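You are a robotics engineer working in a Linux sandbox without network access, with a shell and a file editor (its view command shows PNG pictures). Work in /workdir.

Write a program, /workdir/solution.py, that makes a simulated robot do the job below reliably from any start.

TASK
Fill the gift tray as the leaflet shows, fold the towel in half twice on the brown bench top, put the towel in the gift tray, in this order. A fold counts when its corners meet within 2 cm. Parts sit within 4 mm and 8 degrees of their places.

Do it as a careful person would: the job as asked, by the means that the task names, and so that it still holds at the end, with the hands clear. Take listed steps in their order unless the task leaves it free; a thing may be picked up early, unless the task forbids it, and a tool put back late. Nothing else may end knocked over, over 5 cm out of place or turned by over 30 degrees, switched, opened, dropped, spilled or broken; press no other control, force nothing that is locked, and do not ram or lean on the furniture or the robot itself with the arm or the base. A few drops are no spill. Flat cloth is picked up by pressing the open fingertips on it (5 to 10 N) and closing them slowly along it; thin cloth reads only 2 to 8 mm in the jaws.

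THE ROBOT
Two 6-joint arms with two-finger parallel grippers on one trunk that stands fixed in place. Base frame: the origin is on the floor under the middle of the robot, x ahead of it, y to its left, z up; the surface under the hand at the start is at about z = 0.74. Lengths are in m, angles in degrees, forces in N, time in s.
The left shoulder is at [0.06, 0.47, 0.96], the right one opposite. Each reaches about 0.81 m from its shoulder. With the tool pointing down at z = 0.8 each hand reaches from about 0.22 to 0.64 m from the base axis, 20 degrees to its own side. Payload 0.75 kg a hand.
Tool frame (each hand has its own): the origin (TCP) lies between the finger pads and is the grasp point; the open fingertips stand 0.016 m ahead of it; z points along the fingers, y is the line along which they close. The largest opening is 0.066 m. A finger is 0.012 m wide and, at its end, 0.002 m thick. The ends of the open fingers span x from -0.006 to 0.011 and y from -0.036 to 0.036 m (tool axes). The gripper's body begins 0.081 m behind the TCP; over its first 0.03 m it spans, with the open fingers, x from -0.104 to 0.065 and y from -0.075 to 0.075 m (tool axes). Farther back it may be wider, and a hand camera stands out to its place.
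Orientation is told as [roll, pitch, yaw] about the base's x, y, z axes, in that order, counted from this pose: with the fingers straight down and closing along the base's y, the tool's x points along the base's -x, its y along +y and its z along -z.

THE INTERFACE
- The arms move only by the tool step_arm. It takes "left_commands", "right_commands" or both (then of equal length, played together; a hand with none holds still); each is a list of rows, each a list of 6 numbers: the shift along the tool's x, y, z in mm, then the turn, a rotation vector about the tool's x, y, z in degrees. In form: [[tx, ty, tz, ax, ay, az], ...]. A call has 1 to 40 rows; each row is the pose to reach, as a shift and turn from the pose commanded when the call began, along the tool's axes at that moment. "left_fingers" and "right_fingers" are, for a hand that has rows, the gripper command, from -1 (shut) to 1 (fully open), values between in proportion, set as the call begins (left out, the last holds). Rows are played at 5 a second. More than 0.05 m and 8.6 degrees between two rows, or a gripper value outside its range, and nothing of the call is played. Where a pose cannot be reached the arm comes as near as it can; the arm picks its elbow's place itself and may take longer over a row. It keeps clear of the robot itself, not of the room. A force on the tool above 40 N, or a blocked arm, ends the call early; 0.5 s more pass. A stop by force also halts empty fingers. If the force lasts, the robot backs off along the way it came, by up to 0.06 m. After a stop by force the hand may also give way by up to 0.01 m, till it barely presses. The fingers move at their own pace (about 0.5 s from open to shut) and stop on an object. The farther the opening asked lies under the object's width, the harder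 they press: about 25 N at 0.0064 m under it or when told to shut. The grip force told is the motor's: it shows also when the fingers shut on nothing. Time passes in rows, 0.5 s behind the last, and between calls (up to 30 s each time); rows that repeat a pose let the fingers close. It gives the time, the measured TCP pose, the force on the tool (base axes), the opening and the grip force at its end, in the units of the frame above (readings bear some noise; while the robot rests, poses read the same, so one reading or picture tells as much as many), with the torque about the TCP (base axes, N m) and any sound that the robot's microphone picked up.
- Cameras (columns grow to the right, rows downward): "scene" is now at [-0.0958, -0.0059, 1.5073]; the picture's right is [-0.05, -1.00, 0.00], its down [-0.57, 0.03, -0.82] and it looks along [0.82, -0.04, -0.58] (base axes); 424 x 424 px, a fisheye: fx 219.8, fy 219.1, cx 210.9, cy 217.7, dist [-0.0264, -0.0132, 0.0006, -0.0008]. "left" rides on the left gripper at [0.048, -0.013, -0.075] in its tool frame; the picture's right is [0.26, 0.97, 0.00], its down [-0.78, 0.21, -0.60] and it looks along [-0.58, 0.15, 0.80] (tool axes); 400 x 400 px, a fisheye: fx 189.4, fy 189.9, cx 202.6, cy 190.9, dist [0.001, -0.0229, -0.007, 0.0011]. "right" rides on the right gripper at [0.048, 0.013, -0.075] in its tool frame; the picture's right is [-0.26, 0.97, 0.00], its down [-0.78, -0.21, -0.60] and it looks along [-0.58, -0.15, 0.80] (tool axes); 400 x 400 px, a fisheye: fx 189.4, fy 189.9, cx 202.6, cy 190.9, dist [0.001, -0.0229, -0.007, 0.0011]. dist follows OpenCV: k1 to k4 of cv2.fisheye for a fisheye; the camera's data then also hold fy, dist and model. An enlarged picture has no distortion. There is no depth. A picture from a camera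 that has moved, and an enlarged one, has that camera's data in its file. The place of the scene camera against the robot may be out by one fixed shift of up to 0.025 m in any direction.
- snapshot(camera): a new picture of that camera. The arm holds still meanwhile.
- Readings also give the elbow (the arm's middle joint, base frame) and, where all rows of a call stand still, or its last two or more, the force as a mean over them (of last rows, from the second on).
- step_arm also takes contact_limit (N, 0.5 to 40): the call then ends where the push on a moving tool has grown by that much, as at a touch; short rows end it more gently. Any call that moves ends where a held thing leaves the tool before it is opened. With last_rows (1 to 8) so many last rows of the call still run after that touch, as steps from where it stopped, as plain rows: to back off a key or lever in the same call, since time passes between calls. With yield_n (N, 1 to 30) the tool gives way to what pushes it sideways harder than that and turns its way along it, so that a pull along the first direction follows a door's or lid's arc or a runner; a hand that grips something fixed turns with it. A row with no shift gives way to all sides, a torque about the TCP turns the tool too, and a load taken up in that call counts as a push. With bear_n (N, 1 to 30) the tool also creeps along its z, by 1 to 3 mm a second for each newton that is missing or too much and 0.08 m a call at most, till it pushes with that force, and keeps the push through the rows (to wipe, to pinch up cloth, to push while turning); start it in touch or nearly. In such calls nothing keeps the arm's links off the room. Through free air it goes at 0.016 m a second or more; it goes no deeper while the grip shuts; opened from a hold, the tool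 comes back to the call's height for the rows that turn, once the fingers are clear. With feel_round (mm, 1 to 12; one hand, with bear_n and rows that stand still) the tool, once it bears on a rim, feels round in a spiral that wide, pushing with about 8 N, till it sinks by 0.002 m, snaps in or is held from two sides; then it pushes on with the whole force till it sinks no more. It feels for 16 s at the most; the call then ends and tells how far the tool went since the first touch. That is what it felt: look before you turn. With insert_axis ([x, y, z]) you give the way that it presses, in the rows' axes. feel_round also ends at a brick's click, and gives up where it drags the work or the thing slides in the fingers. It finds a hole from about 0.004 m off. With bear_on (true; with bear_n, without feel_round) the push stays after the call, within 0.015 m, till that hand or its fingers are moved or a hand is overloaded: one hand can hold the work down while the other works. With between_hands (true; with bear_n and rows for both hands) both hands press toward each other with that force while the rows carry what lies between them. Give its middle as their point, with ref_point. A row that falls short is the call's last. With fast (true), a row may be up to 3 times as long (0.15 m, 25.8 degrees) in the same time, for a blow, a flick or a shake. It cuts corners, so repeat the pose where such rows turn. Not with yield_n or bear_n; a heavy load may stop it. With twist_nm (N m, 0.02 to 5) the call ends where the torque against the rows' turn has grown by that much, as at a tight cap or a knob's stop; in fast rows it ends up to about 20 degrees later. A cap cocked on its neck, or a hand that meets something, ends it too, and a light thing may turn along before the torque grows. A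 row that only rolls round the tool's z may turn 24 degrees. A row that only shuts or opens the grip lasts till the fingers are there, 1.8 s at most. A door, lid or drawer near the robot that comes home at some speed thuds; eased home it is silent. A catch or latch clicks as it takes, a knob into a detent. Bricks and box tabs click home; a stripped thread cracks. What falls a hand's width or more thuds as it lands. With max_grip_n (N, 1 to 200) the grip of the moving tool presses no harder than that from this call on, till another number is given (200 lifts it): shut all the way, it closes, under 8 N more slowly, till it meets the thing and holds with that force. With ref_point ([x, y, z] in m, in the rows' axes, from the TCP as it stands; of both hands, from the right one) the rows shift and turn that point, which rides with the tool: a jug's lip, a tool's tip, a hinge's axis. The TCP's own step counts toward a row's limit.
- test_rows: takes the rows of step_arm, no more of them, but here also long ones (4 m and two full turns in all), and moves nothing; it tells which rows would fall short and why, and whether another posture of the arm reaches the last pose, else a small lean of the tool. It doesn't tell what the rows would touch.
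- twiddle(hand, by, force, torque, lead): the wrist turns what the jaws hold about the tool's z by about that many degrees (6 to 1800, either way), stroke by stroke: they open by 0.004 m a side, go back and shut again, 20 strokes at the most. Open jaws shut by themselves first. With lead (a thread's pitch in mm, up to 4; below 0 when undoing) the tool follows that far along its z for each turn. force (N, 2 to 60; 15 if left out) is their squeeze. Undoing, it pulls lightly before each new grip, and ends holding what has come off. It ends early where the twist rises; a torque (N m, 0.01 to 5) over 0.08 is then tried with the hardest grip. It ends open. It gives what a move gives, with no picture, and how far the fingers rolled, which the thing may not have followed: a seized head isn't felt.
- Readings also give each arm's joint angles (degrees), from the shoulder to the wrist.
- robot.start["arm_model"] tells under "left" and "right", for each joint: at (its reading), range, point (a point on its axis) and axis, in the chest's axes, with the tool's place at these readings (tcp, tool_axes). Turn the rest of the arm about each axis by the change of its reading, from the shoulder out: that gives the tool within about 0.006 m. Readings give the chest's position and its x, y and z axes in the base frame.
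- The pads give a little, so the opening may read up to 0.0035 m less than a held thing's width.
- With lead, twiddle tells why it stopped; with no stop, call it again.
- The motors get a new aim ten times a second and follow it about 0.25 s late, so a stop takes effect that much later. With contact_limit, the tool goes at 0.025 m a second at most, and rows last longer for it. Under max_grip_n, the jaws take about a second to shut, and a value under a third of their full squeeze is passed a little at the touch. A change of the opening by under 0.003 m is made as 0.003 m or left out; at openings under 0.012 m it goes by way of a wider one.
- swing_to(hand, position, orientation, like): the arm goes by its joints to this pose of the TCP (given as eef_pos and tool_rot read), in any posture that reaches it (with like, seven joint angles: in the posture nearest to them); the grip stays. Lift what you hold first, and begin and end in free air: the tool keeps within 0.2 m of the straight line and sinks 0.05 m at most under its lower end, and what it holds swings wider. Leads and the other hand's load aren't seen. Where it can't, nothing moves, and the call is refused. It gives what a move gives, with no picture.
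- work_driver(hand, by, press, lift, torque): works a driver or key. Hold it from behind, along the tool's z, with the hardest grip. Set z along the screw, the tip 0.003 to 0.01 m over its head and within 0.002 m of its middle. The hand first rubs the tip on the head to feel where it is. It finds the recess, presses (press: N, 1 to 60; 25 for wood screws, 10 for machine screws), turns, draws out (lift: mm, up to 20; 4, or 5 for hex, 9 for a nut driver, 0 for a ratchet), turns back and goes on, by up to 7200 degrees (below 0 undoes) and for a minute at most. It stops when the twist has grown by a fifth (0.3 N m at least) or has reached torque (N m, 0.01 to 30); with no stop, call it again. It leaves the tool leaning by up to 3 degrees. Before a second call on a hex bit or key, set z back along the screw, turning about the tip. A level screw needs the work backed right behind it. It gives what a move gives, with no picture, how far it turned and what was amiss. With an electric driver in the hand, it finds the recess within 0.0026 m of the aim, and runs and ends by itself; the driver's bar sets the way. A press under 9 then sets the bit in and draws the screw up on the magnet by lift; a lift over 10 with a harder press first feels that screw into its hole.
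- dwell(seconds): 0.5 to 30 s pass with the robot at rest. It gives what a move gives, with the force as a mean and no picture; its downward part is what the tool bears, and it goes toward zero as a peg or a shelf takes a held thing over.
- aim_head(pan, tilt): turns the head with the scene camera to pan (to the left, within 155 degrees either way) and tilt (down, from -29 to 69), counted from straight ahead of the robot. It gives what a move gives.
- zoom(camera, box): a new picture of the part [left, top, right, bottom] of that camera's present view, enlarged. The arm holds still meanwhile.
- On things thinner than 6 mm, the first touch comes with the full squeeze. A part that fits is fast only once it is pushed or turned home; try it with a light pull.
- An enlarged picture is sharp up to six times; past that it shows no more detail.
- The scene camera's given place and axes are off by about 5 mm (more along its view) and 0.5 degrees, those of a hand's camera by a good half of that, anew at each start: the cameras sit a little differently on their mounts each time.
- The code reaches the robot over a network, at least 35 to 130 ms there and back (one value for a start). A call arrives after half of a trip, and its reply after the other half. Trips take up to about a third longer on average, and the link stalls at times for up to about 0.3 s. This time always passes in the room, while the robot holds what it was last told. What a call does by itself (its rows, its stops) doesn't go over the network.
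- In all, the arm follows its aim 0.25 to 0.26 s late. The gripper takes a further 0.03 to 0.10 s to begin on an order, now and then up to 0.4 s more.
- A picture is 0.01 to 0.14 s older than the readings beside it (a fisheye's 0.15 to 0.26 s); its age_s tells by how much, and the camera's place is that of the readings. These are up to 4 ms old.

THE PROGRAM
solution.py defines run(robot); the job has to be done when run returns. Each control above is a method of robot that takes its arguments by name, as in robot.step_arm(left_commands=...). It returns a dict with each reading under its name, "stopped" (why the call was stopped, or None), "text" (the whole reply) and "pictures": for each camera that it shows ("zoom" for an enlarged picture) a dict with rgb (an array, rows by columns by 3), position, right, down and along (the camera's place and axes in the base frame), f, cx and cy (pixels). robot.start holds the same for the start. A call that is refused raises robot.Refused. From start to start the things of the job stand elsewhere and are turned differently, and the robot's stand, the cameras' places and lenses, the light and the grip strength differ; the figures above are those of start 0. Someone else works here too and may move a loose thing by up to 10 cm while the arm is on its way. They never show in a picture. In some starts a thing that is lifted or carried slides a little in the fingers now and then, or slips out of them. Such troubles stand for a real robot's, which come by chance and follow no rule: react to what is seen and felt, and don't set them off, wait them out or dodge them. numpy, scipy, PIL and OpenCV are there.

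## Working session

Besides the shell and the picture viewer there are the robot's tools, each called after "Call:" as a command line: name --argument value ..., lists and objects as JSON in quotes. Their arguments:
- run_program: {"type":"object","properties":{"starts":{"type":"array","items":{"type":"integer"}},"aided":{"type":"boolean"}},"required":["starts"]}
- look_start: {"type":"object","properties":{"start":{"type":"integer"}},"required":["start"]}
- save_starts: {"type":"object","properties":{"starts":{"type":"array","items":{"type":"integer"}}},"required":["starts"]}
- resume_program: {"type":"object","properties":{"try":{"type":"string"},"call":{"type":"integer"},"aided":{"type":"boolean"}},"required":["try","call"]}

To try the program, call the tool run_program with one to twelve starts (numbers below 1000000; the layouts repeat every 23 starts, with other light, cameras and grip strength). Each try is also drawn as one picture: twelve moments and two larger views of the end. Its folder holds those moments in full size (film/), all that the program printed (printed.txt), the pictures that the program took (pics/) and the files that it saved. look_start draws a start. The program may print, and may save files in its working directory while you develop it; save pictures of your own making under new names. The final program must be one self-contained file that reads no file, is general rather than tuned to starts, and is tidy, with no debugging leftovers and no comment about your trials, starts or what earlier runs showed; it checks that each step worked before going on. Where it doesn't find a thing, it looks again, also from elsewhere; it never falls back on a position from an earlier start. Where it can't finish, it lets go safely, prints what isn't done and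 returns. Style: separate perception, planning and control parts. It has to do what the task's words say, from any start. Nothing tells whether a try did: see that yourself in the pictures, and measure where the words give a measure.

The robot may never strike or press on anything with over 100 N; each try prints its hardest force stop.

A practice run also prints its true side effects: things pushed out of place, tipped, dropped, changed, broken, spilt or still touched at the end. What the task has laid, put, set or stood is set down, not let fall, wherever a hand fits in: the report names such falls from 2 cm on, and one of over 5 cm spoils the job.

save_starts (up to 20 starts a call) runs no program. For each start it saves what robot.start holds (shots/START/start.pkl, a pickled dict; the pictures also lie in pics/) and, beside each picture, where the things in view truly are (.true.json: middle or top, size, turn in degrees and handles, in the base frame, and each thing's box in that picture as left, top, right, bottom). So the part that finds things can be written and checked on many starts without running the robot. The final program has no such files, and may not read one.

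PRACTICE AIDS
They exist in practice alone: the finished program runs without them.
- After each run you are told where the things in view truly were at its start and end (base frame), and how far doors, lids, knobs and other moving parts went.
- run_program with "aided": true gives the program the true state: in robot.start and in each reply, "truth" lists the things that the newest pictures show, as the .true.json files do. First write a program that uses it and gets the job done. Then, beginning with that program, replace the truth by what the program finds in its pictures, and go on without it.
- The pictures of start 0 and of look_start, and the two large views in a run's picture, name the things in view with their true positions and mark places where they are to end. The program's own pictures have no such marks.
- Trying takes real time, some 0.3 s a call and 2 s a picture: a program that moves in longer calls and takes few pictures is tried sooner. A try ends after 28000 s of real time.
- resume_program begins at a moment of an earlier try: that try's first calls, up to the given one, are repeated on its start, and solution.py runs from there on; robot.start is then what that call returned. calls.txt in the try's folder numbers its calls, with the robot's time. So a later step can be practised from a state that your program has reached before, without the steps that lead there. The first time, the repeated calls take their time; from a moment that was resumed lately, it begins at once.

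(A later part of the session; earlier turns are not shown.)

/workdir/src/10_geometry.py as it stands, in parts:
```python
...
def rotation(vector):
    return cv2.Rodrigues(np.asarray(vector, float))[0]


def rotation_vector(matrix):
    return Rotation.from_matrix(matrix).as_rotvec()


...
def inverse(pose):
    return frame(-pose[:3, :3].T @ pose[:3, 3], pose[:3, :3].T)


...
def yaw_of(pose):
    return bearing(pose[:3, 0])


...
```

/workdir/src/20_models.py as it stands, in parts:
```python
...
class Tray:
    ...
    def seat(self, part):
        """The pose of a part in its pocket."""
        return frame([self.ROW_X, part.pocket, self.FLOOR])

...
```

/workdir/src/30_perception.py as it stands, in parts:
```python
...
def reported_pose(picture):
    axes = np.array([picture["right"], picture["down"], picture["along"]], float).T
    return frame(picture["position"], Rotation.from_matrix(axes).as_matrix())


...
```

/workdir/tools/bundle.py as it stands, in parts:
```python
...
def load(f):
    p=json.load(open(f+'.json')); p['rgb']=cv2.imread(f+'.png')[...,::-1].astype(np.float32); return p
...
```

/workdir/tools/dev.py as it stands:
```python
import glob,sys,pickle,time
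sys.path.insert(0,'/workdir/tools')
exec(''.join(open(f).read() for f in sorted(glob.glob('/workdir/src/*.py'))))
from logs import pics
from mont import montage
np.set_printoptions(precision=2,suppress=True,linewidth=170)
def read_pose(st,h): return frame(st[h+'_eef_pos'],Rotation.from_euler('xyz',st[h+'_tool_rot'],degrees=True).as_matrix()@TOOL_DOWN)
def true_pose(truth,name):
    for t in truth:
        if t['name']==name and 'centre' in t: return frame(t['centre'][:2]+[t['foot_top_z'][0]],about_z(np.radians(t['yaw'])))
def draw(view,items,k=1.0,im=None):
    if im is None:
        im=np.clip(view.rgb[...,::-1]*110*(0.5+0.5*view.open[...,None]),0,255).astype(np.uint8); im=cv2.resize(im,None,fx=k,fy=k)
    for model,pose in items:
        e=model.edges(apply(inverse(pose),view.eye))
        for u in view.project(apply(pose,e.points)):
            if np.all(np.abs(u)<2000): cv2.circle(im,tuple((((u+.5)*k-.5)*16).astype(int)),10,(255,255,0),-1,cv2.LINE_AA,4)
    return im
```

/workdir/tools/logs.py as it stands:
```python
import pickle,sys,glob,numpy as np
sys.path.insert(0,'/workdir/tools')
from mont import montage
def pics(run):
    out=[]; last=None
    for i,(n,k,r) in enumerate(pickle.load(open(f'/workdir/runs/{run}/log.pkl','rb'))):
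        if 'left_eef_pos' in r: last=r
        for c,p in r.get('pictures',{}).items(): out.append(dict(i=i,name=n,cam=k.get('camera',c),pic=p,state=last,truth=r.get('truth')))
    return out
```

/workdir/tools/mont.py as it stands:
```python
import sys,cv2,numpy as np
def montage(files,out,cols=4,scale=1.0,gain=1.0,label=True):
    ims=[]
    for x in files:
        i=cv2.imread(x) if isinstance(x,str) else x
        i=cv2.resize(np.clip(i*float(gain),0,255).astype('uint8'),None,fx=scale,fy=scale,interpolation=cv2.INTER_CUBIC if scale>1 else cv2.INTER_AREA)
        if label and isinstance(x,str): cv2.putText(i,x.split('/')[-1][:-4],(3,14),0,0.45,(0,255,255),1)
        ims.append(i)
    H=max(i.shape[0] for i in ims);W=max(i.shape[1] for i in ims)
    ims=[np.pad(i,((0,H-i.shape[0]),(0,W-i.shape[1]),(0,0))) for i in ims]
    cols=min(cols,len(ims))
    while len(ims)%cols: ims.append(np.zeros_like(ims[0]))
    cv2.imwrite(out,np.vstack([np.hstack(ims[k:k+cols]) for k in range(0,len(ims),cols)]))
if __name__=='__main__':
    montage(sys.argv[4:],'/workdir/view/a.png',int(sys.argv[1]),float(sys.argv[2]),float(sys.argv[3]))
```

View /workdir/start0/pics/000_scene.png

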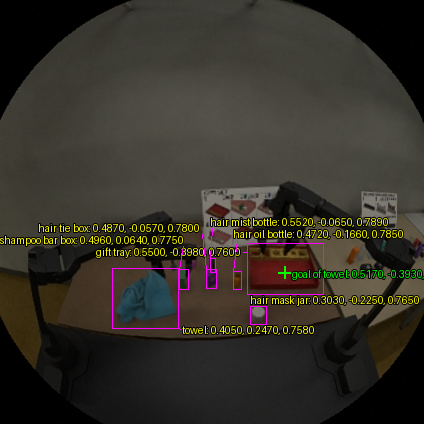

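```bash
cd /workdir && cat tools/armfit.py tools/servo.py tools/armerr.py && cat exp/e1.py && ls runs runs/006_start0 runs/006_start0/* | head -80 && cat runs/006_start0/printed.txt | tail -40 && cat shots/0/pics/*scene*.true.json | head -c 3000
```

```text
import pickle
exec(open('exp/lib.py').read())
from scipy.optimize import least_squares
np.set_printoptions(precision=2,suppress=True,linewidth=170)
out=pickle.load(open('/tmp/armerr.pkl','rb'))
CAM=np.array([.048,.013,-.075])
for run,V in out.items():
    V=[v for v in V if v['n']>200]
    for name,use in (('offs+flex+base',2),):
        def pred(y,v):
            q=v['q']; dq=y[:6].copy(); p0,R0_=fk('right',q)
            if use:
                r=np.radians(q); up=L1*np.cos(A0-r[1]); fo=L2*np.cos(np.pi/2-r[1]-r[2]); tz=R0_[:,2]
                Rf=rz(r[0])@ry(r[1]+r[2]-np.pi/2); tau=np.cross(tz,[0,0,-1])
                dq[1]+=y[15]*(up+fo*.7); dq[2]+=y[16]*fo; dq[3]+=y[17]*tau@Rf[:,0]; dq[4]+=y[18]*tau@(Rf@rx(r[3]))[:,1]
            p,R=fk('right',q+dq)
            if use>1: p=p+y[19:22]/1000
            dp=p+R@(CAM+y[6:9]/1000)-(p0+R0_@CAM); dR=R@Rot.from_rotvec(y[9:12],degrees=True).as_matrix()@R0_.T
            Z=rz(np.radians(y[14])); c=Z@(v['pos']+dp-v['tray'])+v['tray']+[y[12]/1000,y[13]/1000,0]
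            return np.r_[c-v['pos'],Rot.from_matrix(Z@dR).as_rotvec()]
        def res(y): return np.concatenate([(pred(y,v)-v['x'])/np.array([.001]*3+[.004]*3) for v in V]+[y/np.array([5]*6+[4]*3+[.5]*3+[.3,.3,.3]+[5]*4+[5]*3)])
        s=least_squares(res,np.zeros(22),loss='soft_l1'); e=s.fun[:6*len(V)].reshape(-1,6)*[1,1,1,.23,.23,.23]
        print(run,name,len(V),'rms',e.std(0),'\n   q',s.x[:6],'cam',s.x[6:12],'tray',s.x[12:15],'flex',s.x[15:19],s.x[19:])
    if 0:
        for v,x in zip(V,e): print(v['q'].round(),v['n'],x)
exec(open('exp/lib.py').read())
import glob,sys
np.set_printoptions(precision=2,suppress=True,linewidth=170)
for f in sorted(glob.glob('runs/007*/log.pkl')):
    L=pickle.load(open(f,'rb')); rows=[]; h='right'; prev=None
    for n,k,r in L:
        if n=='step_arm' and 'right_commands' in k:
            qc=ik(h,*r['cmd'][h]); q=ik(h,r[h+'_eef_pos'],rpy2R(r[h+'_tool_rot']))
            if prev is not None and qc is not None: 
                # last direction of the command
                c=np.array(k['right_commands']); 
                p0,R_=prev[2]; j=-3 if len(c)>3 else None
                qb=ik(h,p0+R_@c[j,:3]/1000,R_@Rot.from_rotvec(c[j,3:],degrees=True).as_matrix()) if j else prev[0]
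                rows.append((qc,q,qc-prev[0],q-prev[1],len(c),qc-qb))
            prev=(qc,q,r['cmd'][h])
        elif n=='swing_to' and k['hand']==h: prev=(ik(h,*r['cmd'][h]),ik(h,r[h+'_eef_pos'],rpy2R(r[h+'_tool_rot'])),r['cmd'][h])
    if 'start1' in f:
        for qc,q,dc,dq,n,dl in rows[:26]: print(n,qc.round(0),'dcmd',dc,'err',q-qc)
    A=[x for x in rows if x[4]>3]
    for j in range(6):
        B=[x for x in A if abs(x[5][j])>0.4]
        e=np.array([x[1][j]-x[0][j] for x in B]); s=np.array([np.sign(x[5][j]) for x in B])
        lever=[]
        for x in B:
            p,R=fk(h,x[0]); q=np.radians(x[0]); up=L1*np.cos(A0-q[1]); fo=L2*np.cos(np.pi/2-q[1]-q[2]); tl=np.hypot(*(p-SH[h])[:2])-up-fo
            lever.append([0,up+fo+.4*tl,fo+.4*tl,0,tl,0][j])
        X=np.c_[np.ones(len(B)),s,lever]; co=np.linalg.lstsq(X,e,rcond=None)[0]
        print(f[5:15],j,len(B),co,np.std(X@co-e).round(2))
import sys,pickle; sys.path.insert(0,'tools')
from logs import *
import bundle as B, cv2
exec(open('exp/lib.py').read())
from scipy.optimize import least_squares
np.set_printoptions(precision=2,suppress=True,linewidth=170)
m=dict(B.M0); m.update(wall=.004,zf=.004,xi=-.055,zc=.0262,zr=.0282,xc=-.088,y0=-.1217,r0=.0276,y1=-.0654,a1=.0296,b1=.0152,y2=-.0177,r2=.0186,y3=.029,a3=.0236,b3=.0126,y4=.0748,r4=.0146,y5=.1267,r5=.0226)
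def proj(p,x,P):
    c,R=B.campose(p,x); q=(P-c)@R
    uv=project(dict(p,position=c,right=R[:,0],down=R[:,1],along=R[:,2]),P)
    return uv,q[:,2]/np.linalg.norm(q,axis=1)-0.52
B.proj=proj
MD=B.model(m); B.model=lambda m:MD
out={}
for run in ['007_start1','007_start2','007_start3','007_start4']:
    P=pics(run); t=[t for t in P[0]['truth'] if t['name']=='gift tray'][0]
    B.tray=np.array(t['centre'][:2]+[0.74]); B.Rt=Rot.from_euler('z',t['yaw'],degrees=True).as_matrix()
    V=[p for p in P if p['name']=='snapshot' and p['cam']=='right'][:23]; x0=None; out[run]=[]
    for v in V:
        p=dict(v['pic']); p['rgb']=p['rgb'].astype(np.float32); p['F']=B.feats(p['rgb']); r=cv2.GaussianBlur(p['rgb'],(0,0),1)
        p['dark']=cv2.dilate(cv2.morphologyEx(((r[...,0]<50)&(r[...,0]-r[...,1]<22)).astype(np.uint8),cv2.MORPH_OPEN,np.ones((5,5))),np.ones((5,5)))
        best=None
        for a in ([(i,j,0) for i in (-.05,0,.05) for j in (-.05,0,.05)] if x0 is None else [x0[3:],x0[3:]*.5]):
            x=np.r_[0,0,0,a]
            for W in (10,7,5,3,2):
                ok,q,n=B.match(p,x,m,W); Q=MD[0][ok]
                s=least_squares(lambda y:np.r_[np.sum((proj(p,y,Q)[0]-q[ok])*n[ok],1),y[:3]/.02,y[3:]/.1],x,loss='cauchy',f_scale=W/5,x_scale=[.001]*3+[.005]*3,max_nfev=6); x=s.x
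            sc=np.sum(np.abs(s.fun)<.7)
            if best is None or sc>best[0]: best=sc,x,s.jac.T@s.jac
        x0=best[1] if x0 is None else x0
        q=ik('right',v['state']['right_eef_pos'],rpy2R(v['state']['right_tool_rot']))
        out[run].append(dict(q=q,x=best[1],n=best[0],H=best[2],pos=p['position'],state=v['state'],tray=B.tray))
        if run=='007_start2': print(q.round(0),best[0],best[1][:3]*1000,np.degrees(best[1][3:]))
pickle.dump(out,open('/tmp/armerr.pkl','wb'))
def run(robot):
    b=Bot(robot)
    try:
        b.swing('left',[0.30,0.55,1.05],toolR(0))
        b.swing('right',[0.45,-0.40,0.95],toolR(0))
        for p,R in [([0.56,-0.40,0.90],toolR(0)),([0.62,-0.32,0.82],toolR(0,10)),([0.62,-0.41,0.82],toolR(0,10)),([0.60,-0.50,0.82],toolR(0,10)),([0.56,-0.40,0.86],toolR(60,0)),([0.56,-0.40,0.86],toolR(-60,0)),([0.50,-0.40,0.86],toolR(0,30)),([0.40,-0.30,0.90],toolR(0,0))]:
            r=b.move('right',p,R,hold=2); b.show('right')
            r=b.call('zoom',camera='right',box=[110,100,290,280]); print(r['real'])
        print(b.last['text'])
        b.move('right',[0.30,-0.5,1.05],toolR(0))
        b.call('aim_head',pan=25,tilt=52)
        sc=b.snap()
        t=b.truth('towel'); print(t)
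        c=np.array(t['own_corners'][3]); m=np.array(t['centre']); d=(m-c)[:2]; d/=np.linalg.norm(d)
        g=c[:2]+0.035*d
        R=toolR(-20)
        b.swing('left',[g[0],g[1],0.90],R); b.show('left')
        b.move('left',[g[0],g[1],0.775],hold=2,f=0.2); b.show('left')
        r=b.grip('left',0.2,n=6,bear_n=7); b.show('left'); print(r['text'])
        for f in (-0.2,-0.6,-1):
            r=b.grip('left',f,n=3,bear_n=7); b.show('left')
        print(r['text'])
        b.zoom(sc,[g[0],g[1],0.76],40)
        p=b.cmd['left'][0]
        b.move('left',p+[0,0,0.08]); b.show('left')
        b.move('left',p+[0,0.1,0.25]); b.show('left')
        b.zoom(sc,[g[0],g[1]+0.1,0.86],70)
        b.move('left',p+[0,0.15,0.45]); b.show('left')
        b.zoom(sc,[g[0],g[1]+0.1,0.9],90)
        print(b.truth('towel'))
    finally: b.save()
runs/006_start0/calls.txt
runs/006_start0/film.png
runs/006_start0/log.pkl
runs/006_start0/printed.txt
runs/006_start0/solution.py

runs:
002_start1
004_start0
005_start0
006_start0
007_start1
007_start2
007_start3
007_start4

runs/006_start0:
calls.txt
film
film.png
log.pkl
pics
printed.txt
solution.py

runs/006_start0/film:
00_0s.png
01_6s.png
02_11s.png
03_11s.png
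04_19s.png
05_24s.png
06_28s.png
07_35s.png
08_40s.png
09_40s.png
10_46s.png
11_46s.png

runs/006_start0/pics:
000_left.json
000_left.png
000_right.json
000_right.png
000_scene.json
000_scene.png
005_zoom.json
005_zoom.png
007_zoom.json
007_zoom.png
009_zoom.json
009_zoom.png
012_zoom.json
012_zoom.png
014_zoom.json
014_zoom.png
017_zoom.json
017_zoom.png
019_zoom.json
019_zoom.png
022_zoom.json
022_zoom.png
025_scene.json
025_scene.png
034_zoom.json
034_zoom.png
037_zoom.json
037_zoom.png
040_zoom.json
040_zoom.png
right_mean force: [1.8, 0.61, -3.47]
right_torque: [-0.03, -0.18, -0.02]
right_width: 0.066
right_grasp_force: 0.1
right_joint angles: [-7.3, -21.4, 0.0, 114.7, 0.0, 88.0, -7.3]
right_elbow: [0.0062, -0.4629, 1.2612]
left joints allow a turn about the tool's z of: [200.0, -140.0]
chest position: [-0.0002, -0.0001, 0.96]
chest axes: [[1.0, 0.0, 0.0001], [0.0, 1.0, 0.0], [-0.0001, 0.0, 1.0]]
head pan, tilt: [24.9, 52.0]
 t 36.1 real 3.8 cmd [0.3541 0.1205 0.775 ] pos [0.3546, 0.1221, 0.757] rot [0.1, 0.0, -19.7] F [-6.3, 9.1, 12.6] w 0.025 g 0.3 None []
 t 38.2 real 4.0 cmd [0.3541 0.1205 0.775 ] pos [0.355, 0.1221, 0.7569] rot [0.2, 0.0, -19.7] F [-2.4, 3.7, 10.0] w 0.0118 g 1.3 None []
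 t 40.3 real 4.4 cmd [0.3541 0.1205 0.775 ] pos [0.355, 0.1223, 0.7565] rot [0.3, 0.0, -19.8] F [-2.0, 3.8, 10.9] w 0.0048 g 25.6 None []
time_s: 40.3
left_eef_pos: [0.355, 0.1223, 0.7565]
left_tool_rot: [0.3, 0.0, -19.8]
left_force: [-2.0, 3.8, 10.9]
left_mean force: [-2.56, 4.22, 11.28]
left_torque: [-0.18, -0.07, 0.04]
left_width: 0.0048
left_grasp_force: 25.6
left_joint angles: [49.8, 38.6, 0.0, 93.4, -0.3, 48.1, 30.1]
left_elbow: [0.2109, 0.2921, 1.157]
right_eef_pos: [0.2994, -0.5005, 1.0451]
right_tool_rot: [0.2, 1.1, 0.0]
right_force: [2.0, -0.5, -2.7]
right_mean force: [2.11, 0.01, -2.46]
right_torque: [-0.04, -0.14, -0.02]
right_width: 0.066
right_grasp_force: 0.0
right_joint angles: [-7.3, -21.4, 0.0, 114.6, 0.0, 88.0, -7.4]
right_elbow: [0.0062, -0.4629, 1.2612]
left joints allow a turn about the tool's z of: [200.0, -140.0]
chest position: [-0.0002, -0.0001, 0.96]
chest axes: [[1.0, 0.0, 0.0001], [0.0, 1.0, 0.0], [-0.0001, 0.0, 1.0]]
head pan, tilt: [24.9, 52.0]
 t 41.6 real 2.6 cmd [0.3541 0.1205 0.855 ] pos [0.3495, 0.1266, 0.8176] rot [1.4, 2.0, -19.7] F [1.5, -0.5, -6.9] w 0.0046 g 25.3 None []
 t 43.6 real 4.2 cmd [0.3541 0.2205 1.025 ] pos [0.3517, 0.2208, 0.9896] rot [0.8, 1.9, -19.7] F [1.2, -1.2, -6.6] w 0.0046 g 25.3 None []
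 t 45.7 real 4.2 cmd [0.3541 0.2705 1.225 ] pos [0.3535, 0.2691, 1.1988] rot [0.3, 0.7, -19.6] F [-10.3, 6.1, -11.6] w 0.0046 g 24.8 None []
{'name': 'towel', 'centre': [0.347, 0.283, 0.937], 'corners': [[0.284, 0.397, 0.76], [0.328, 0.229, 0.847], [0.411, 0.216, 0.996], [0.41, 0.331, 0.952]], 'top_z': 1.198, 'own_corners': [[0.284, 0.397, 0.76], [0.399, 0.266, 0.744], [0.409, 0.214, 0.98], [0.352, 0.258, 1.174]], 'lies_open': 0.12}
{"time_s": 0.0, "things": [{"name": "gift tray", "centre": [0.55, -0.398, 0.76], "size": [0.25, 0.32, 0.04], "yaw": 172.0, "tilt": 0, "foot_top_z": [0.74, 0.78], "box": [247, 243, 323, 294]}, {"name": "hair mask jar", "centre": [0.303, -0.225, 0.765], "size": [0.05, 0.05, 0.05], "yaw": 142.0, "tilt": 0, "foot_top_z": [0.74, 0.79], "box": [250, 306, 266, 324]}, {"name": "shampoo bar box", "centre": [0.496, 0.064, 0.775], "size": [0.054, 0.025, 0.07], "yaw": -3.0, "tilt": 0, "foot_top_z": [0.74, 0.81], "box": [179, 269, 188, 289]}, {"name": "hair oil bottle", "centre": [0.472, -0.166, 0.785], "size": [0.032, 0.031, 0.091], "yaw": 153.0, "tilt": 0, "foot_top_z": [0.74, 0.831], "box": [233, 271, 241, 289]}, {"name": "hair tie box", "centre": [0.487, -0.057, 0.78], "size": [0.042, 0.02, 0.08], "yaw": -56.0, "tilt": 0, "foot_top_z": [0.74, 0.82], "box": [206, 269, 216, 288]}, {"name": "hair mist bottle", "centre": [0.552, -0.065, 0.789], "size": [0.024, 0.023, 0.098], "yaw": -114.0, "tilt": 0, "foot_top_z": [0.74, 0.838], "box": [210, 258, 215, 272]}, {"name": "conditioner bottle", "centre": [0.604, 0.025, 0.799], "size": [0.04, 0.039, 0.118], "yaw": -84.0, "tilt": 0, "foot_top_z": [0.74, 0.858]}, {"name": "towel", "centre": [0.405, 0.247, 0.758], "corners": [[0.282, 0.316, 0.754], [0.341, 0.088, 0.743], [0.572, 0.179, 0.743], [0.469, 0.309, 0.743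]], "top_z": 0.808, "own_corners": [[0.282, 0.316, 0.754], [0.403, 0.266, 0.743], [0.572, 0.179, 0.743], [0.341, 0.088, 0.743]], "lies_open": 0.37, "box": [112, 268, 178, 328]}, {"name": "brown bench top", "top": [0.605, 0.02, 0.74], "size": [1.23, 0.74], "yaw": -90.0}, {"name": "gift tray", "top": [0.517, -0.393, 0.744], "size": [0.172, 0.308], "yaw": 172.0}]}
```

```bash
cd /workdir && cat > /tmp/a.py <<'E'
exec(open('/workdir/tools/dev.py').read())
np.set_printoptions(precision=4,suppress=True)
for h in HANDS:
    M=[]
    for run in ['007_start1','007_start2','007_start3','007_start4']:
        for p in pics(run):
            if p['cam']==h and p['name']=='snapshot':
                m=inverse(read_pose(p['state'],h))@reported_pose(p['pic']); M.append(np.r_[m[:3,3],rotation_vector(m[:3,:3])])
    M=np.array(M); print(h,len(M),M.mean(0),M.std(0)); print(rotation(M.mean(0)[3:]))
p=pics('007_start1')[12]; print({k:v for k,v in p['pic'].items() if k!='rgb'}); print(p['state']['text'])
# layouts: distances from shoulders
for s in range(23):
    T=json.load(open(f'/workdir/shots/{s}/pics/000_scene.true.json'))['things'] if (json:=__import__('json')) else 0
    t=true_pose(T,'gift tray')
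    print(s,'tray',t[:2,3],round(np.degrees(yaw_of(t))),'seat r',[round(float(np.linalg.norm((t@TRAY.seat(p))[:2,3]-[.06,-.47])),2) for p in PARTS],'part r',[round(float(np.linalg.norm(true_pose(T,p.name)[:2,3]-[.06,-.47])),2) if true_pose(T,p.name) is not None else None for p in PARTS])
E
python3 /tmp/a.py; python3 tools/servo.py | tail -24
```

```text
left 20 [ 0.0479 -0.0127 -0.0749 -0.5447 -0.4187  1.2641] [0.0004 0.0005 0.0003 0.0007 0.0013 0.001 ]
[[ 0.2561 -0.7753 -0.5773]
 [ 0.9666  0.2052  0.1533]
 [-0.0004 -0.5973  0.802 ]]
right 128 [ 0.0482  0.0128 -0.0745 -0.4488 -0.5827  1.7585] [0.0003 0.0003 0.0002 0.001  0.0015 0.001 ]
[[-0.2554 -0.7755 -0.5774]
 [ 0.9668 -0.2048 -0.1525]
 [-0.     -0.5972  0.8021]]
{'position': array([ 0.5042, -0.1683,  0.976 ]), 'right': array([0.7884, 0.6109, 0.0721]), 'down': array([ 0.2862, -0.4679,  0.8361]), 'along': array([ 0.5446, -0.6386, -0.5438]), 'f': 189.4, 'cx': 202.6, 'cy': 190.9, 'fy': 189.9, 'dist': array([ 0.001 , -0.0229, -0.007 ,  0.0011]), 'model': 'fisheye', 'age_s': 0.219}
time_s: 12.8
left_eef_pos: [0.3007, 0.5499, 1.0452]
left_tool_rot: [-0.3, 0.9, 0.0]
left_force: [4.5, 1.9, 0.5]
left_torque: [0.04, -0.23, 0.02]
left_width: 0.066
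left_grasp_force: 0.0
left_joint angles: [-18.4, -19.2, 0.0, 112.6, 0.0, 87.6, -18.4]
left_elbow: [0.02, 0.4569, 1.263]
right_eef_pos: [0.5516, -0.224, 0.9236]
right_tool_rot: [-1.2, -20.7, -38.0]
right_force: [-14.7, -9.7, -2.3]
right_torque: [0.19, -0.2, 0.08]
right_width: 0.066
right_grasp_force: 0.0
right_joint angles: [33.7, 37.9, 0.0, 61.6, -20.6, 75.8, 76.1]
right_elbow: [0.2522, -0.3418, 1.1601]
right joints allow a turn about the tool's z of: [90.0, -250.0]
chest position: [0.0, -0.0, 0.96]
chest axes: [[1.0, 0.0, 0.0], [0.0, 1.0, 0.0], [0.0, 0.0, 1.0]]
head pan, tilt: [-10.0, 50.0]
0 tray [ 0.55  -0.398] 172 seat r [0.6, 0.62, 0.57, 0.58, 0.57, 0.56] part r [0.69, 0.35, 0.59, 0.51, 0.64, 0.74]
1 tray [ 0.532 -0.267] -95 seat r [0.51, 0.47, 0.58, 0.55, 0.62, 0.67] part r [0.61, 0.66, 0.7, 0.86, 0.73, 0.76]
2 tray [ 0.449 -0.286] 91 seat r [0.47, 0.52, 0.37, 0.42, 0.33, 0.28] part r [0.47, 0.54, 0.67, 0.62, 0.68, 0.54]
3 tray [ 0.514 -0.3  ] 5 seat r [0.38, 0.38, 0.41, 0.4, 0.43, 0.46] part r [0.64, 0.49, 0.54, 0.59, 0.68, 0.73]
4 tray [ 0.478 -0.363] -142 seat r [0.5, 0.49, 0.52, 0.51, 0.54, 0.57] part r [0.67, 0.5, 0.63, 0.64, 0.61, 0.58]
5 tray [ 0.513 -0.36 ] -97 seat r [0.45, 0.4, 0.53, 0.49, 0.57, 0.62] part r [0.68, 0.46, 0.58, 0.59, 0.67, 0.57]
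6 tray [ 0.453 -0.351] 79 seat r [0.44, 0.5, 0.35, 0.39, 0.31, 0.26] part r [0.41, 0.58, 0.63, 0.51, 0.71, 0.67]
7 tray [ 0.491 -0.361] 92 seat r [0.5, 0.56, 0.41, 0.45, 0.36, 0.31] part r [0.65, 0.37, 0.55, 0.61, 0.67, 0.64]
8 tray [ 0.475 -0.491] -64 seat r [0.32, 0.27, 0.41, 0.36, 0.45, 0.5] part r [0.4, 0.52, 0.43, 0.46, 0.54, 0.62]
9 tray [ 0.452 -0.403] -96 seat r [0.37, 0.33, 0.46, 0.41, 0.5, 0.55] part r [0.66, 0.52, 0.38, 0.5, 0.53, 0.69]
10 tray [ 0.477 -0.346] -5 seat r [0.33, 0.32, 0.37, 0.35, 0.39, 0.43] part r [0.67, 0.49, 0.58, 0.52, 0.63, 0.66]
11 tray [ 0.489 -0.276] -159 seat r [0.57, 0.58, 0.56, 0.56, 0.56, 0.57] part r [0.64, 0.53, 0.7, 0.86, 0.76, 0.6]
12 tray [ 0.428 -0.246] -90 seat r [0.43, 0.4, 0.5, 0.47, 0.54, 0.58] part r [0.7, 0.5, 0.61, 0.71, 0.61, 0.72]
13 tray [ 0.556 -0.271] -116 seat r [0.57, 0.54, 0.62, 0.59, 0.65, 0.69] part r [0.65, 0.64, 0.4, 0.57, 0.74, 0.84]
14 tray [ 0.463 -0.398] 24 seat r [0.35, 0.38, 0.32, 0.33, 0.31, 0.31] part r [0.61, 0.54, 0.4, 0.51, 0.66, 0.48]
15 tray [ 0.436 -0.301] -88 seat r [0.4, 0.36, 0.48, 0.44, 0.52, 0.56] part r [0.66, 0.53, 0.44, 0.6, 0.57, 0.67]
16 tray [ 0.48  -0.325] -73 seat r [0.39, 0.34, 0.48, 0.44, 0.53, 0.58] part r [0.69, 0.6, 0.5, 0.52, 0.68, 0.56]
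17 tray [ 0.537 -0.426] 8 seat r [0.4, 0.42, 0.39, 0.39, 0.39, 0.4] part r [0.69, 0.41, 0.66, 0.5, 0.6, 0.57]
18 tray [ 0.448 -0.332] -85 seat r [0.38, 0.34, 0.47, 0.43, 0.51, 0.56] part r [0.56, 0.45, 0.63, 0.63, 0.59, 0.57]
19 tray [ 0.466 -0.284] -93 seat r [0.44, 0.4, 0.52, 0.48, 0.56, 0.6] part r [0.56, 0.54, 0.64, 0.78, 0.71, 0.65]
20 tray [ 0.485 -0.315] 26 seat r [0.38, 0.4, 0.36, 0.37, 0.36, 0.37] part r [0.58, 0.68, 0.73, 0.65, 0.65, 0.5]
21 tray [ 0.441 -0.224] 79 seat r [0.45, 0.5, 0.37, 0.41, 0.34, 0.3] part r [0.78, 0.68, 0.58, 0.55, 0.72, 0.59]
22 tray [ 0.471 -0.349] -103 seat r [0.43, 0.39, 0.5, 0.46, 0.54, 0.58] part r [0.47, 0.52, 0.62, 0.66, 0.58, 0.73]
007_start1 0 20 [ 0.02 -0.09  0.  ] 0.11
007_start1 1 19 [ 0.72 -0.55  0.26] 0.26
007_start1 2 22 [-2.8  -0.35 11.59] 0.2
007_start1 3 22 [ 0.08 -0.19  0.  ] 0.2
007_start1 4 22 [-0.05 -0.25 -0.16] 0.23
007_start1 5 23 [-0.03 -0.19  0.  ] 0.23
007_start2 0 18 [-0.   -0.17  0.  ] 0.18
007_start2 1 21 [ 0.16 -0.43  1.24] 0.16
007_start2 2 21 [-0.41 -0.43  3.11] 0.16
007_start2 3 20 [-0.02 -0.19  0.  ] 0.27
007_start2 4 19 [-0.11 -0.13  0.33] 0.17
007_start2 5 21 [ 0.02 -0.23  0.  ] 0.36
007_start3 0 18 [ 0.01 -0.16  0.  ] 0.16
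007_start3 1 22 [ 0.1  -0.6   1.92] 0.15
007_start3 2 22 [ 0.7  -0.56 -1.16] 0.2
007_start3 3 20 [-0.07 -0.19  0.  ] 0.36
007_start3 4 22 [ 0.19 -0.3  -2.41] 0.23
007_start3 5 22 [ 0.04 -0.07  0.  ] 0.41
007_start4 0 17 [ 0.01 -0.09  0.  ] 0.1
007_start4 1 21 [ 0.06 -0.69  1.94] 0.12
007_start4 2 20 [ 0.78 -0.51 -1.21] 0.19
007_start4 3 20 [-0.04 -0.26  0.  ] 0.23
007_start4 4 21 [-0.13 -0.24  2.61] 0.22
007_start4 5 21 [ 0.06 -0.2   0.  ] 0.23
```

```bash
cd /workdir && python3 tools/mont.py 4 1 2 runs/006_start0/film/0[0-9]*.png runs/006_start0/film/1*.png && python3 -c "
import cv2;print(cv2.imread('/workdir/runs/006_start0/film/00_0s.png').shape)"
```

```text
(400, 640, 3)
```

View /workdir/runs/006_start0/film.png

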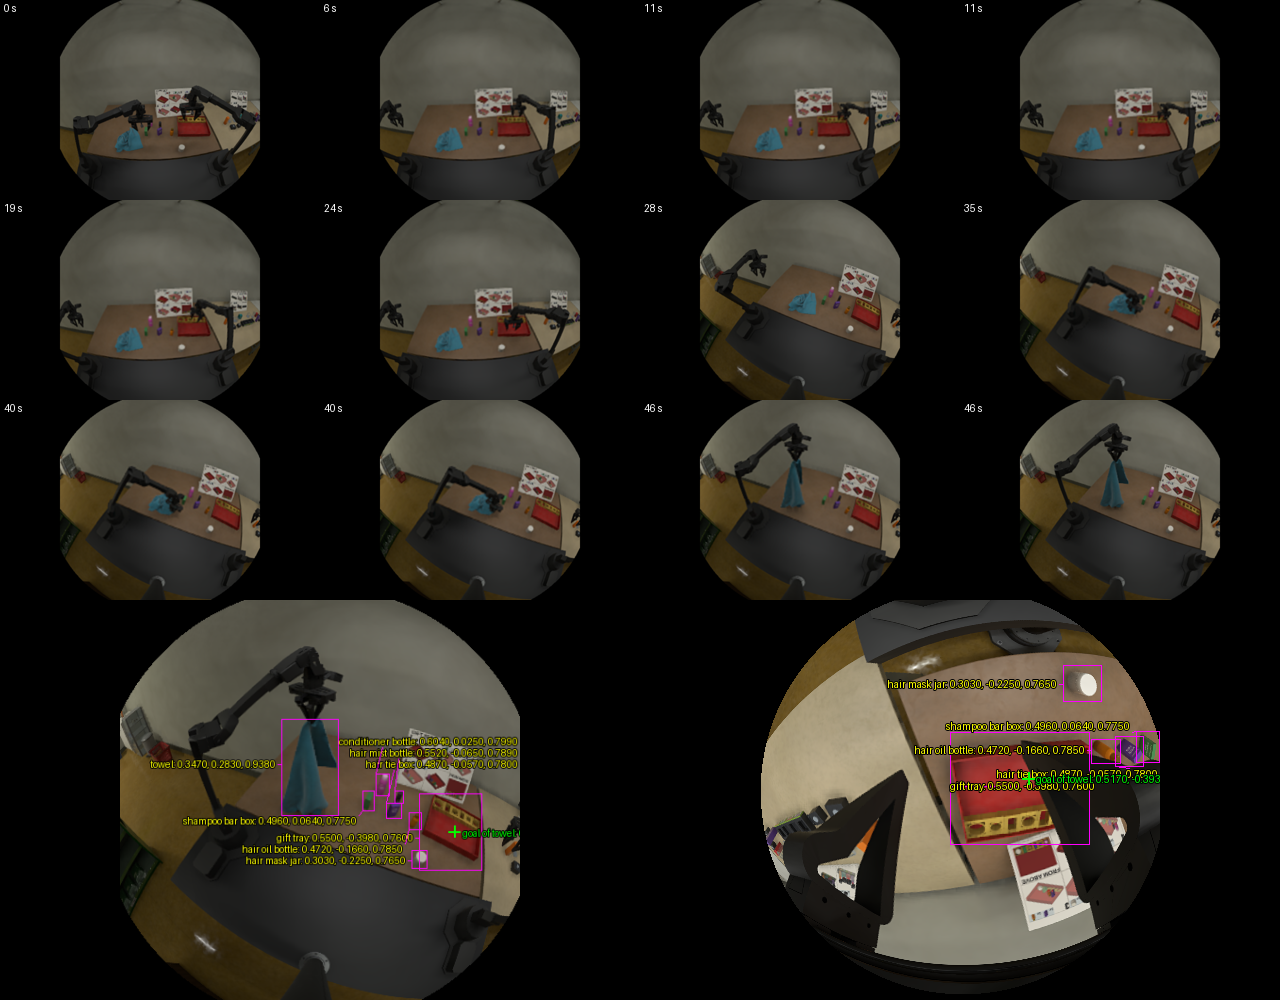

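```bash
cd /workdir && cat > /tmp/a.py <<'E'
exec(open('/workdir/tools/dev.py').read())
np.set_printoptions(precision=4,suppress=True)
for run in ['007_start1','007_start3']:
    P=[p for p in pics(run) if p['cam']=='right' and p['name']=='snapshot']
    for p in P[23:29]:
        s=p['state']; print(s['right_eef_pos'],s['right_tool_rot'],p['pic']['position'],p['pic']['along'],s['right_joint angles'],s['left_eef_pos'],s['left_tool_rot'])
    L=pickle.load(open(f'runs/{run}/log.pkl','rb'))
    A=np.array([r['left_eef_pos']+r['left_tool_rot'] for n,k,r in L[14:110] if 'left_eef_pos' in r]); print(A.std(0)); print(A[:12])
E
python3 /tmp/a.py
```

```text
[0.4491, -0.3492, 0.9883] [-0.4, 1.5, 10.1] [ 0.4011 -0.3439  1.0637] [ 0.5746 -0.057  -0.8165] [17.3, 11.4, 0.0, 89.0, -0.2, 81.2, 7.2] [0.2991, 0.5497, 1.0466] [-0.2, 0.8, 0.0]
[0.4487, -0.3491, 0.9883] [-0.3, 1.6, 10.1] [ 0.4008 -0.3438  1.0637] [ 0.574  -0.0561 -0.8169] [17.3, 11.4, 0.0, 89.1, -0.1, 81.2, 7.2] [0.2991, 0.5497, 1.0466] [-0.2, 0.8, 0.0]
[0.4486, -0.3489, 0.9884] [-0.2, 1.6, 10.1] [ 0.4007 -0.3438  1.0639] [ 0.5739 -0.0552 -0.8171] [17.3, 11.4, 0.0, 89.1, 0.0, 81.2, 7.2] [0.2991, 0.5497, 1.0466] [-0.2, 0.8, 0.0]
[0.4483, -0.3493, 0.9885] [-0.4, 1.6, 10.1] [ 0.4004 -0.344   1.0641] [ 0.5739 -0.0571 -0.817 ] [17.3, 11.3, 0.0, 89.1, -0.2, 81.3, 7.2] [0.2991, 0.5497, 1.0467] [-0.2, 0.8, 0.0]
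[0.4481, -0.349, 0.9887] [-0.2, 1.6, 10.1] [ 0.4002 -0.3439  1.0642] [ 0.5736 -0.0557 -0.8173] [17.3, 11.3, 0.0, 89.1, 0.0, 81.3, 7.2] [0.2991, 0.5497, 1.0467] [-0.2, 0.8, 0.0]
[0.3583, -0.2012, 0.9195] [-0.3, -18.4, 29.9] [ 0.292  -0.2239  0.9749] [ 0.7722  0.2631 -0.5783] [44.4, 3.7, 0.0, 115.5, -7.1, 43.3, 18.9] [0.2991, 0.5497, 1.0467] [-0.2, 0.8, 0.0]
[0.0004 0.0001 0.0004 0.0462 0.0498 0.    ]
[[ 0.3007  0.5499  1.0452 -0.3     0.9     0.    ]
 [ 0.3006  0.5498  1.0453 -0.3     0.9     0.    ]
 [ 0.3004  0.5498  1.0453 -0.3     0.9     0.    ]
 [ 0.3004  0.5498  1.0453 -0.3     0.9     0.    ]
 [ 0.3002  0.5497  1.0455 -0.3     0.9     0.    ]
 [ 0.3002  0.5497  1.0456 -0.3     0.9     0.    ]
 [ 0.3001  0.5497  1.0456 -0.3     0.9     0.    ]
 [ 0.3001  0.5497  1.0456 -0.3     0.9     0.    ]
 [ 0.3001  0.5497  1.0456 -0.3     0.9     0.    ]
 [ 0.3     0.5497  1.0456 -0.3     0.9     0.    ]
 [ 0.3     0.5497  1.0457 -0.3     0.9     0.    ]
 [ 0.2999  0.5497  1.0457 -0.3     0.9     0.    ]]
[0.4474, -0.3506, 0.9932] [-0.2, 0.9, 10.1] [ 0.399  -0.3458  1.0683] [ 0.5847 -0.055  -0.8094] [17.2, 10.4, 0.0, 89.4, -0.1, 81.1, 7.1] [0.2991, 0.5499, 1.046] [-0.1, 0.8, -0.1]
[0.4473, -0.3504, 0.9931] [-0.2, 1.1, 10.1] [ 0.3993 -0.3458  1.0686] [ 0.5809 -0.0542 -0.8121] [17.2, 10.6, 0.0, 89.2, 0.0, 81.4, 7.0] [0.2991, 0.5499, 1.0461] [-0.1, 0.8, -0.1]
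[0.4474, -0.3504, 0.9931] [-0.2, 1.1, 10.2] [ 0.3994 -0.3458  1.0686] [ 0.5813 -0.0537 -0.812 ] [17.2, 10.6, 0.0, 89.2, 0.0, 81.4, 6.9] [0.2991, 0.5499, 1.0461] [-0.1, 0.8, -0.1]
[0.4475, -0.3504, 0.9931] [-0.2, 1.1, 10.2] [ 0.3995 -0.3459  1.0686] [ 0.5815 -0.0532 -0.8118] [17.2, 10.6, 0.0, 89.2, 0.0, 81.4, 6.9] [0.2991, 0.5499, 1.0461] [-0.1, 0.8, -0.1]
[0.4477, -0.3504, 0.9932] [-0.1, 1.1, 10.3] [ 0.3995 -0.3458  1.0685] [ 0.5818 -0.0528 -0.8117] [17.2, 10.6, 0.0, 89.2, 0.0, 81.4, 6.8] [0.2991, 0.5499, 1.0461] [-0.1, 0.8, -0.1]
[0.3596, -0.2019, 0.9198] [-0.4, -18.5, 30.0] [ 0.2933 -0.2249  0.9749] [ 0.7741  0.2632 -0.5758] [44.2, 3.7, 0.0, 115.5, -7.1, 43.2, 18.6] [0.2991, 0.5499, 1.0461] [-0.1, 0.8, -0.1]
[0.0003 0.0001 0.0004 0.0497 0.0498 0.05  ]
[[ 0.3004  0.5503  1.0452 -0.2     0.9     0.    ]
 [ 0.3003  0.5502  1.0451 -0.2     0.9     0.    ]
 [ 0.3002  0.5502  1.0452 -0.2     0.9     0.    ]
 [ 0.3001  0.5501  1.0452 -0.2     0.9     0.    ]
 [ 0.3001  0.5501  1.0452 -0.2     0.9     0.    ]
 [ 0.3001  0.5499  1.045  -0.2     0.9     0.    ]
 [ 0.3001  0.5499  1.045  -0.2     0.9     0.    ]
 [ 0.3     0.5499  1.045  -0.2     0.9     0.    ]
 [ 0.3     0.5499  1.045  -0.2     0.9     0.    ]
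 [ 0.2999  0.5498  1.045  -0.2     0.9     0.    ]
 [ 0.2999  0.5498  1.045  -0.2     0.9     0.    ]
 [ 0.2998  0.5498  1.0451 -0.2     0.9     0.    ]]
```

```bash
cd /workdir && ls runs/005_start0/pics/*.png && python3 tools/mont.py 4 0.9 1.3 $(ls runs/005_start0/pics/*zoom.png | head -12)
```

```text
runs/005_start0/pics/000_left.png
runs/005_start0/pics/000_right.png
runs/005_start0/pics/000_scene.png
runs/005_start0/pics/005_scene.png
runs/005_start0/pics/006_zoom.png
runs/005_start0/pics/007_zoom.png
runs/005_start0/pics/008_zoom.png
runs/005_start0/pics/009_zoom.png
runs/005_start0/pics/010_zoom.png
runs/005_start0/pics/011_zoom.png
```

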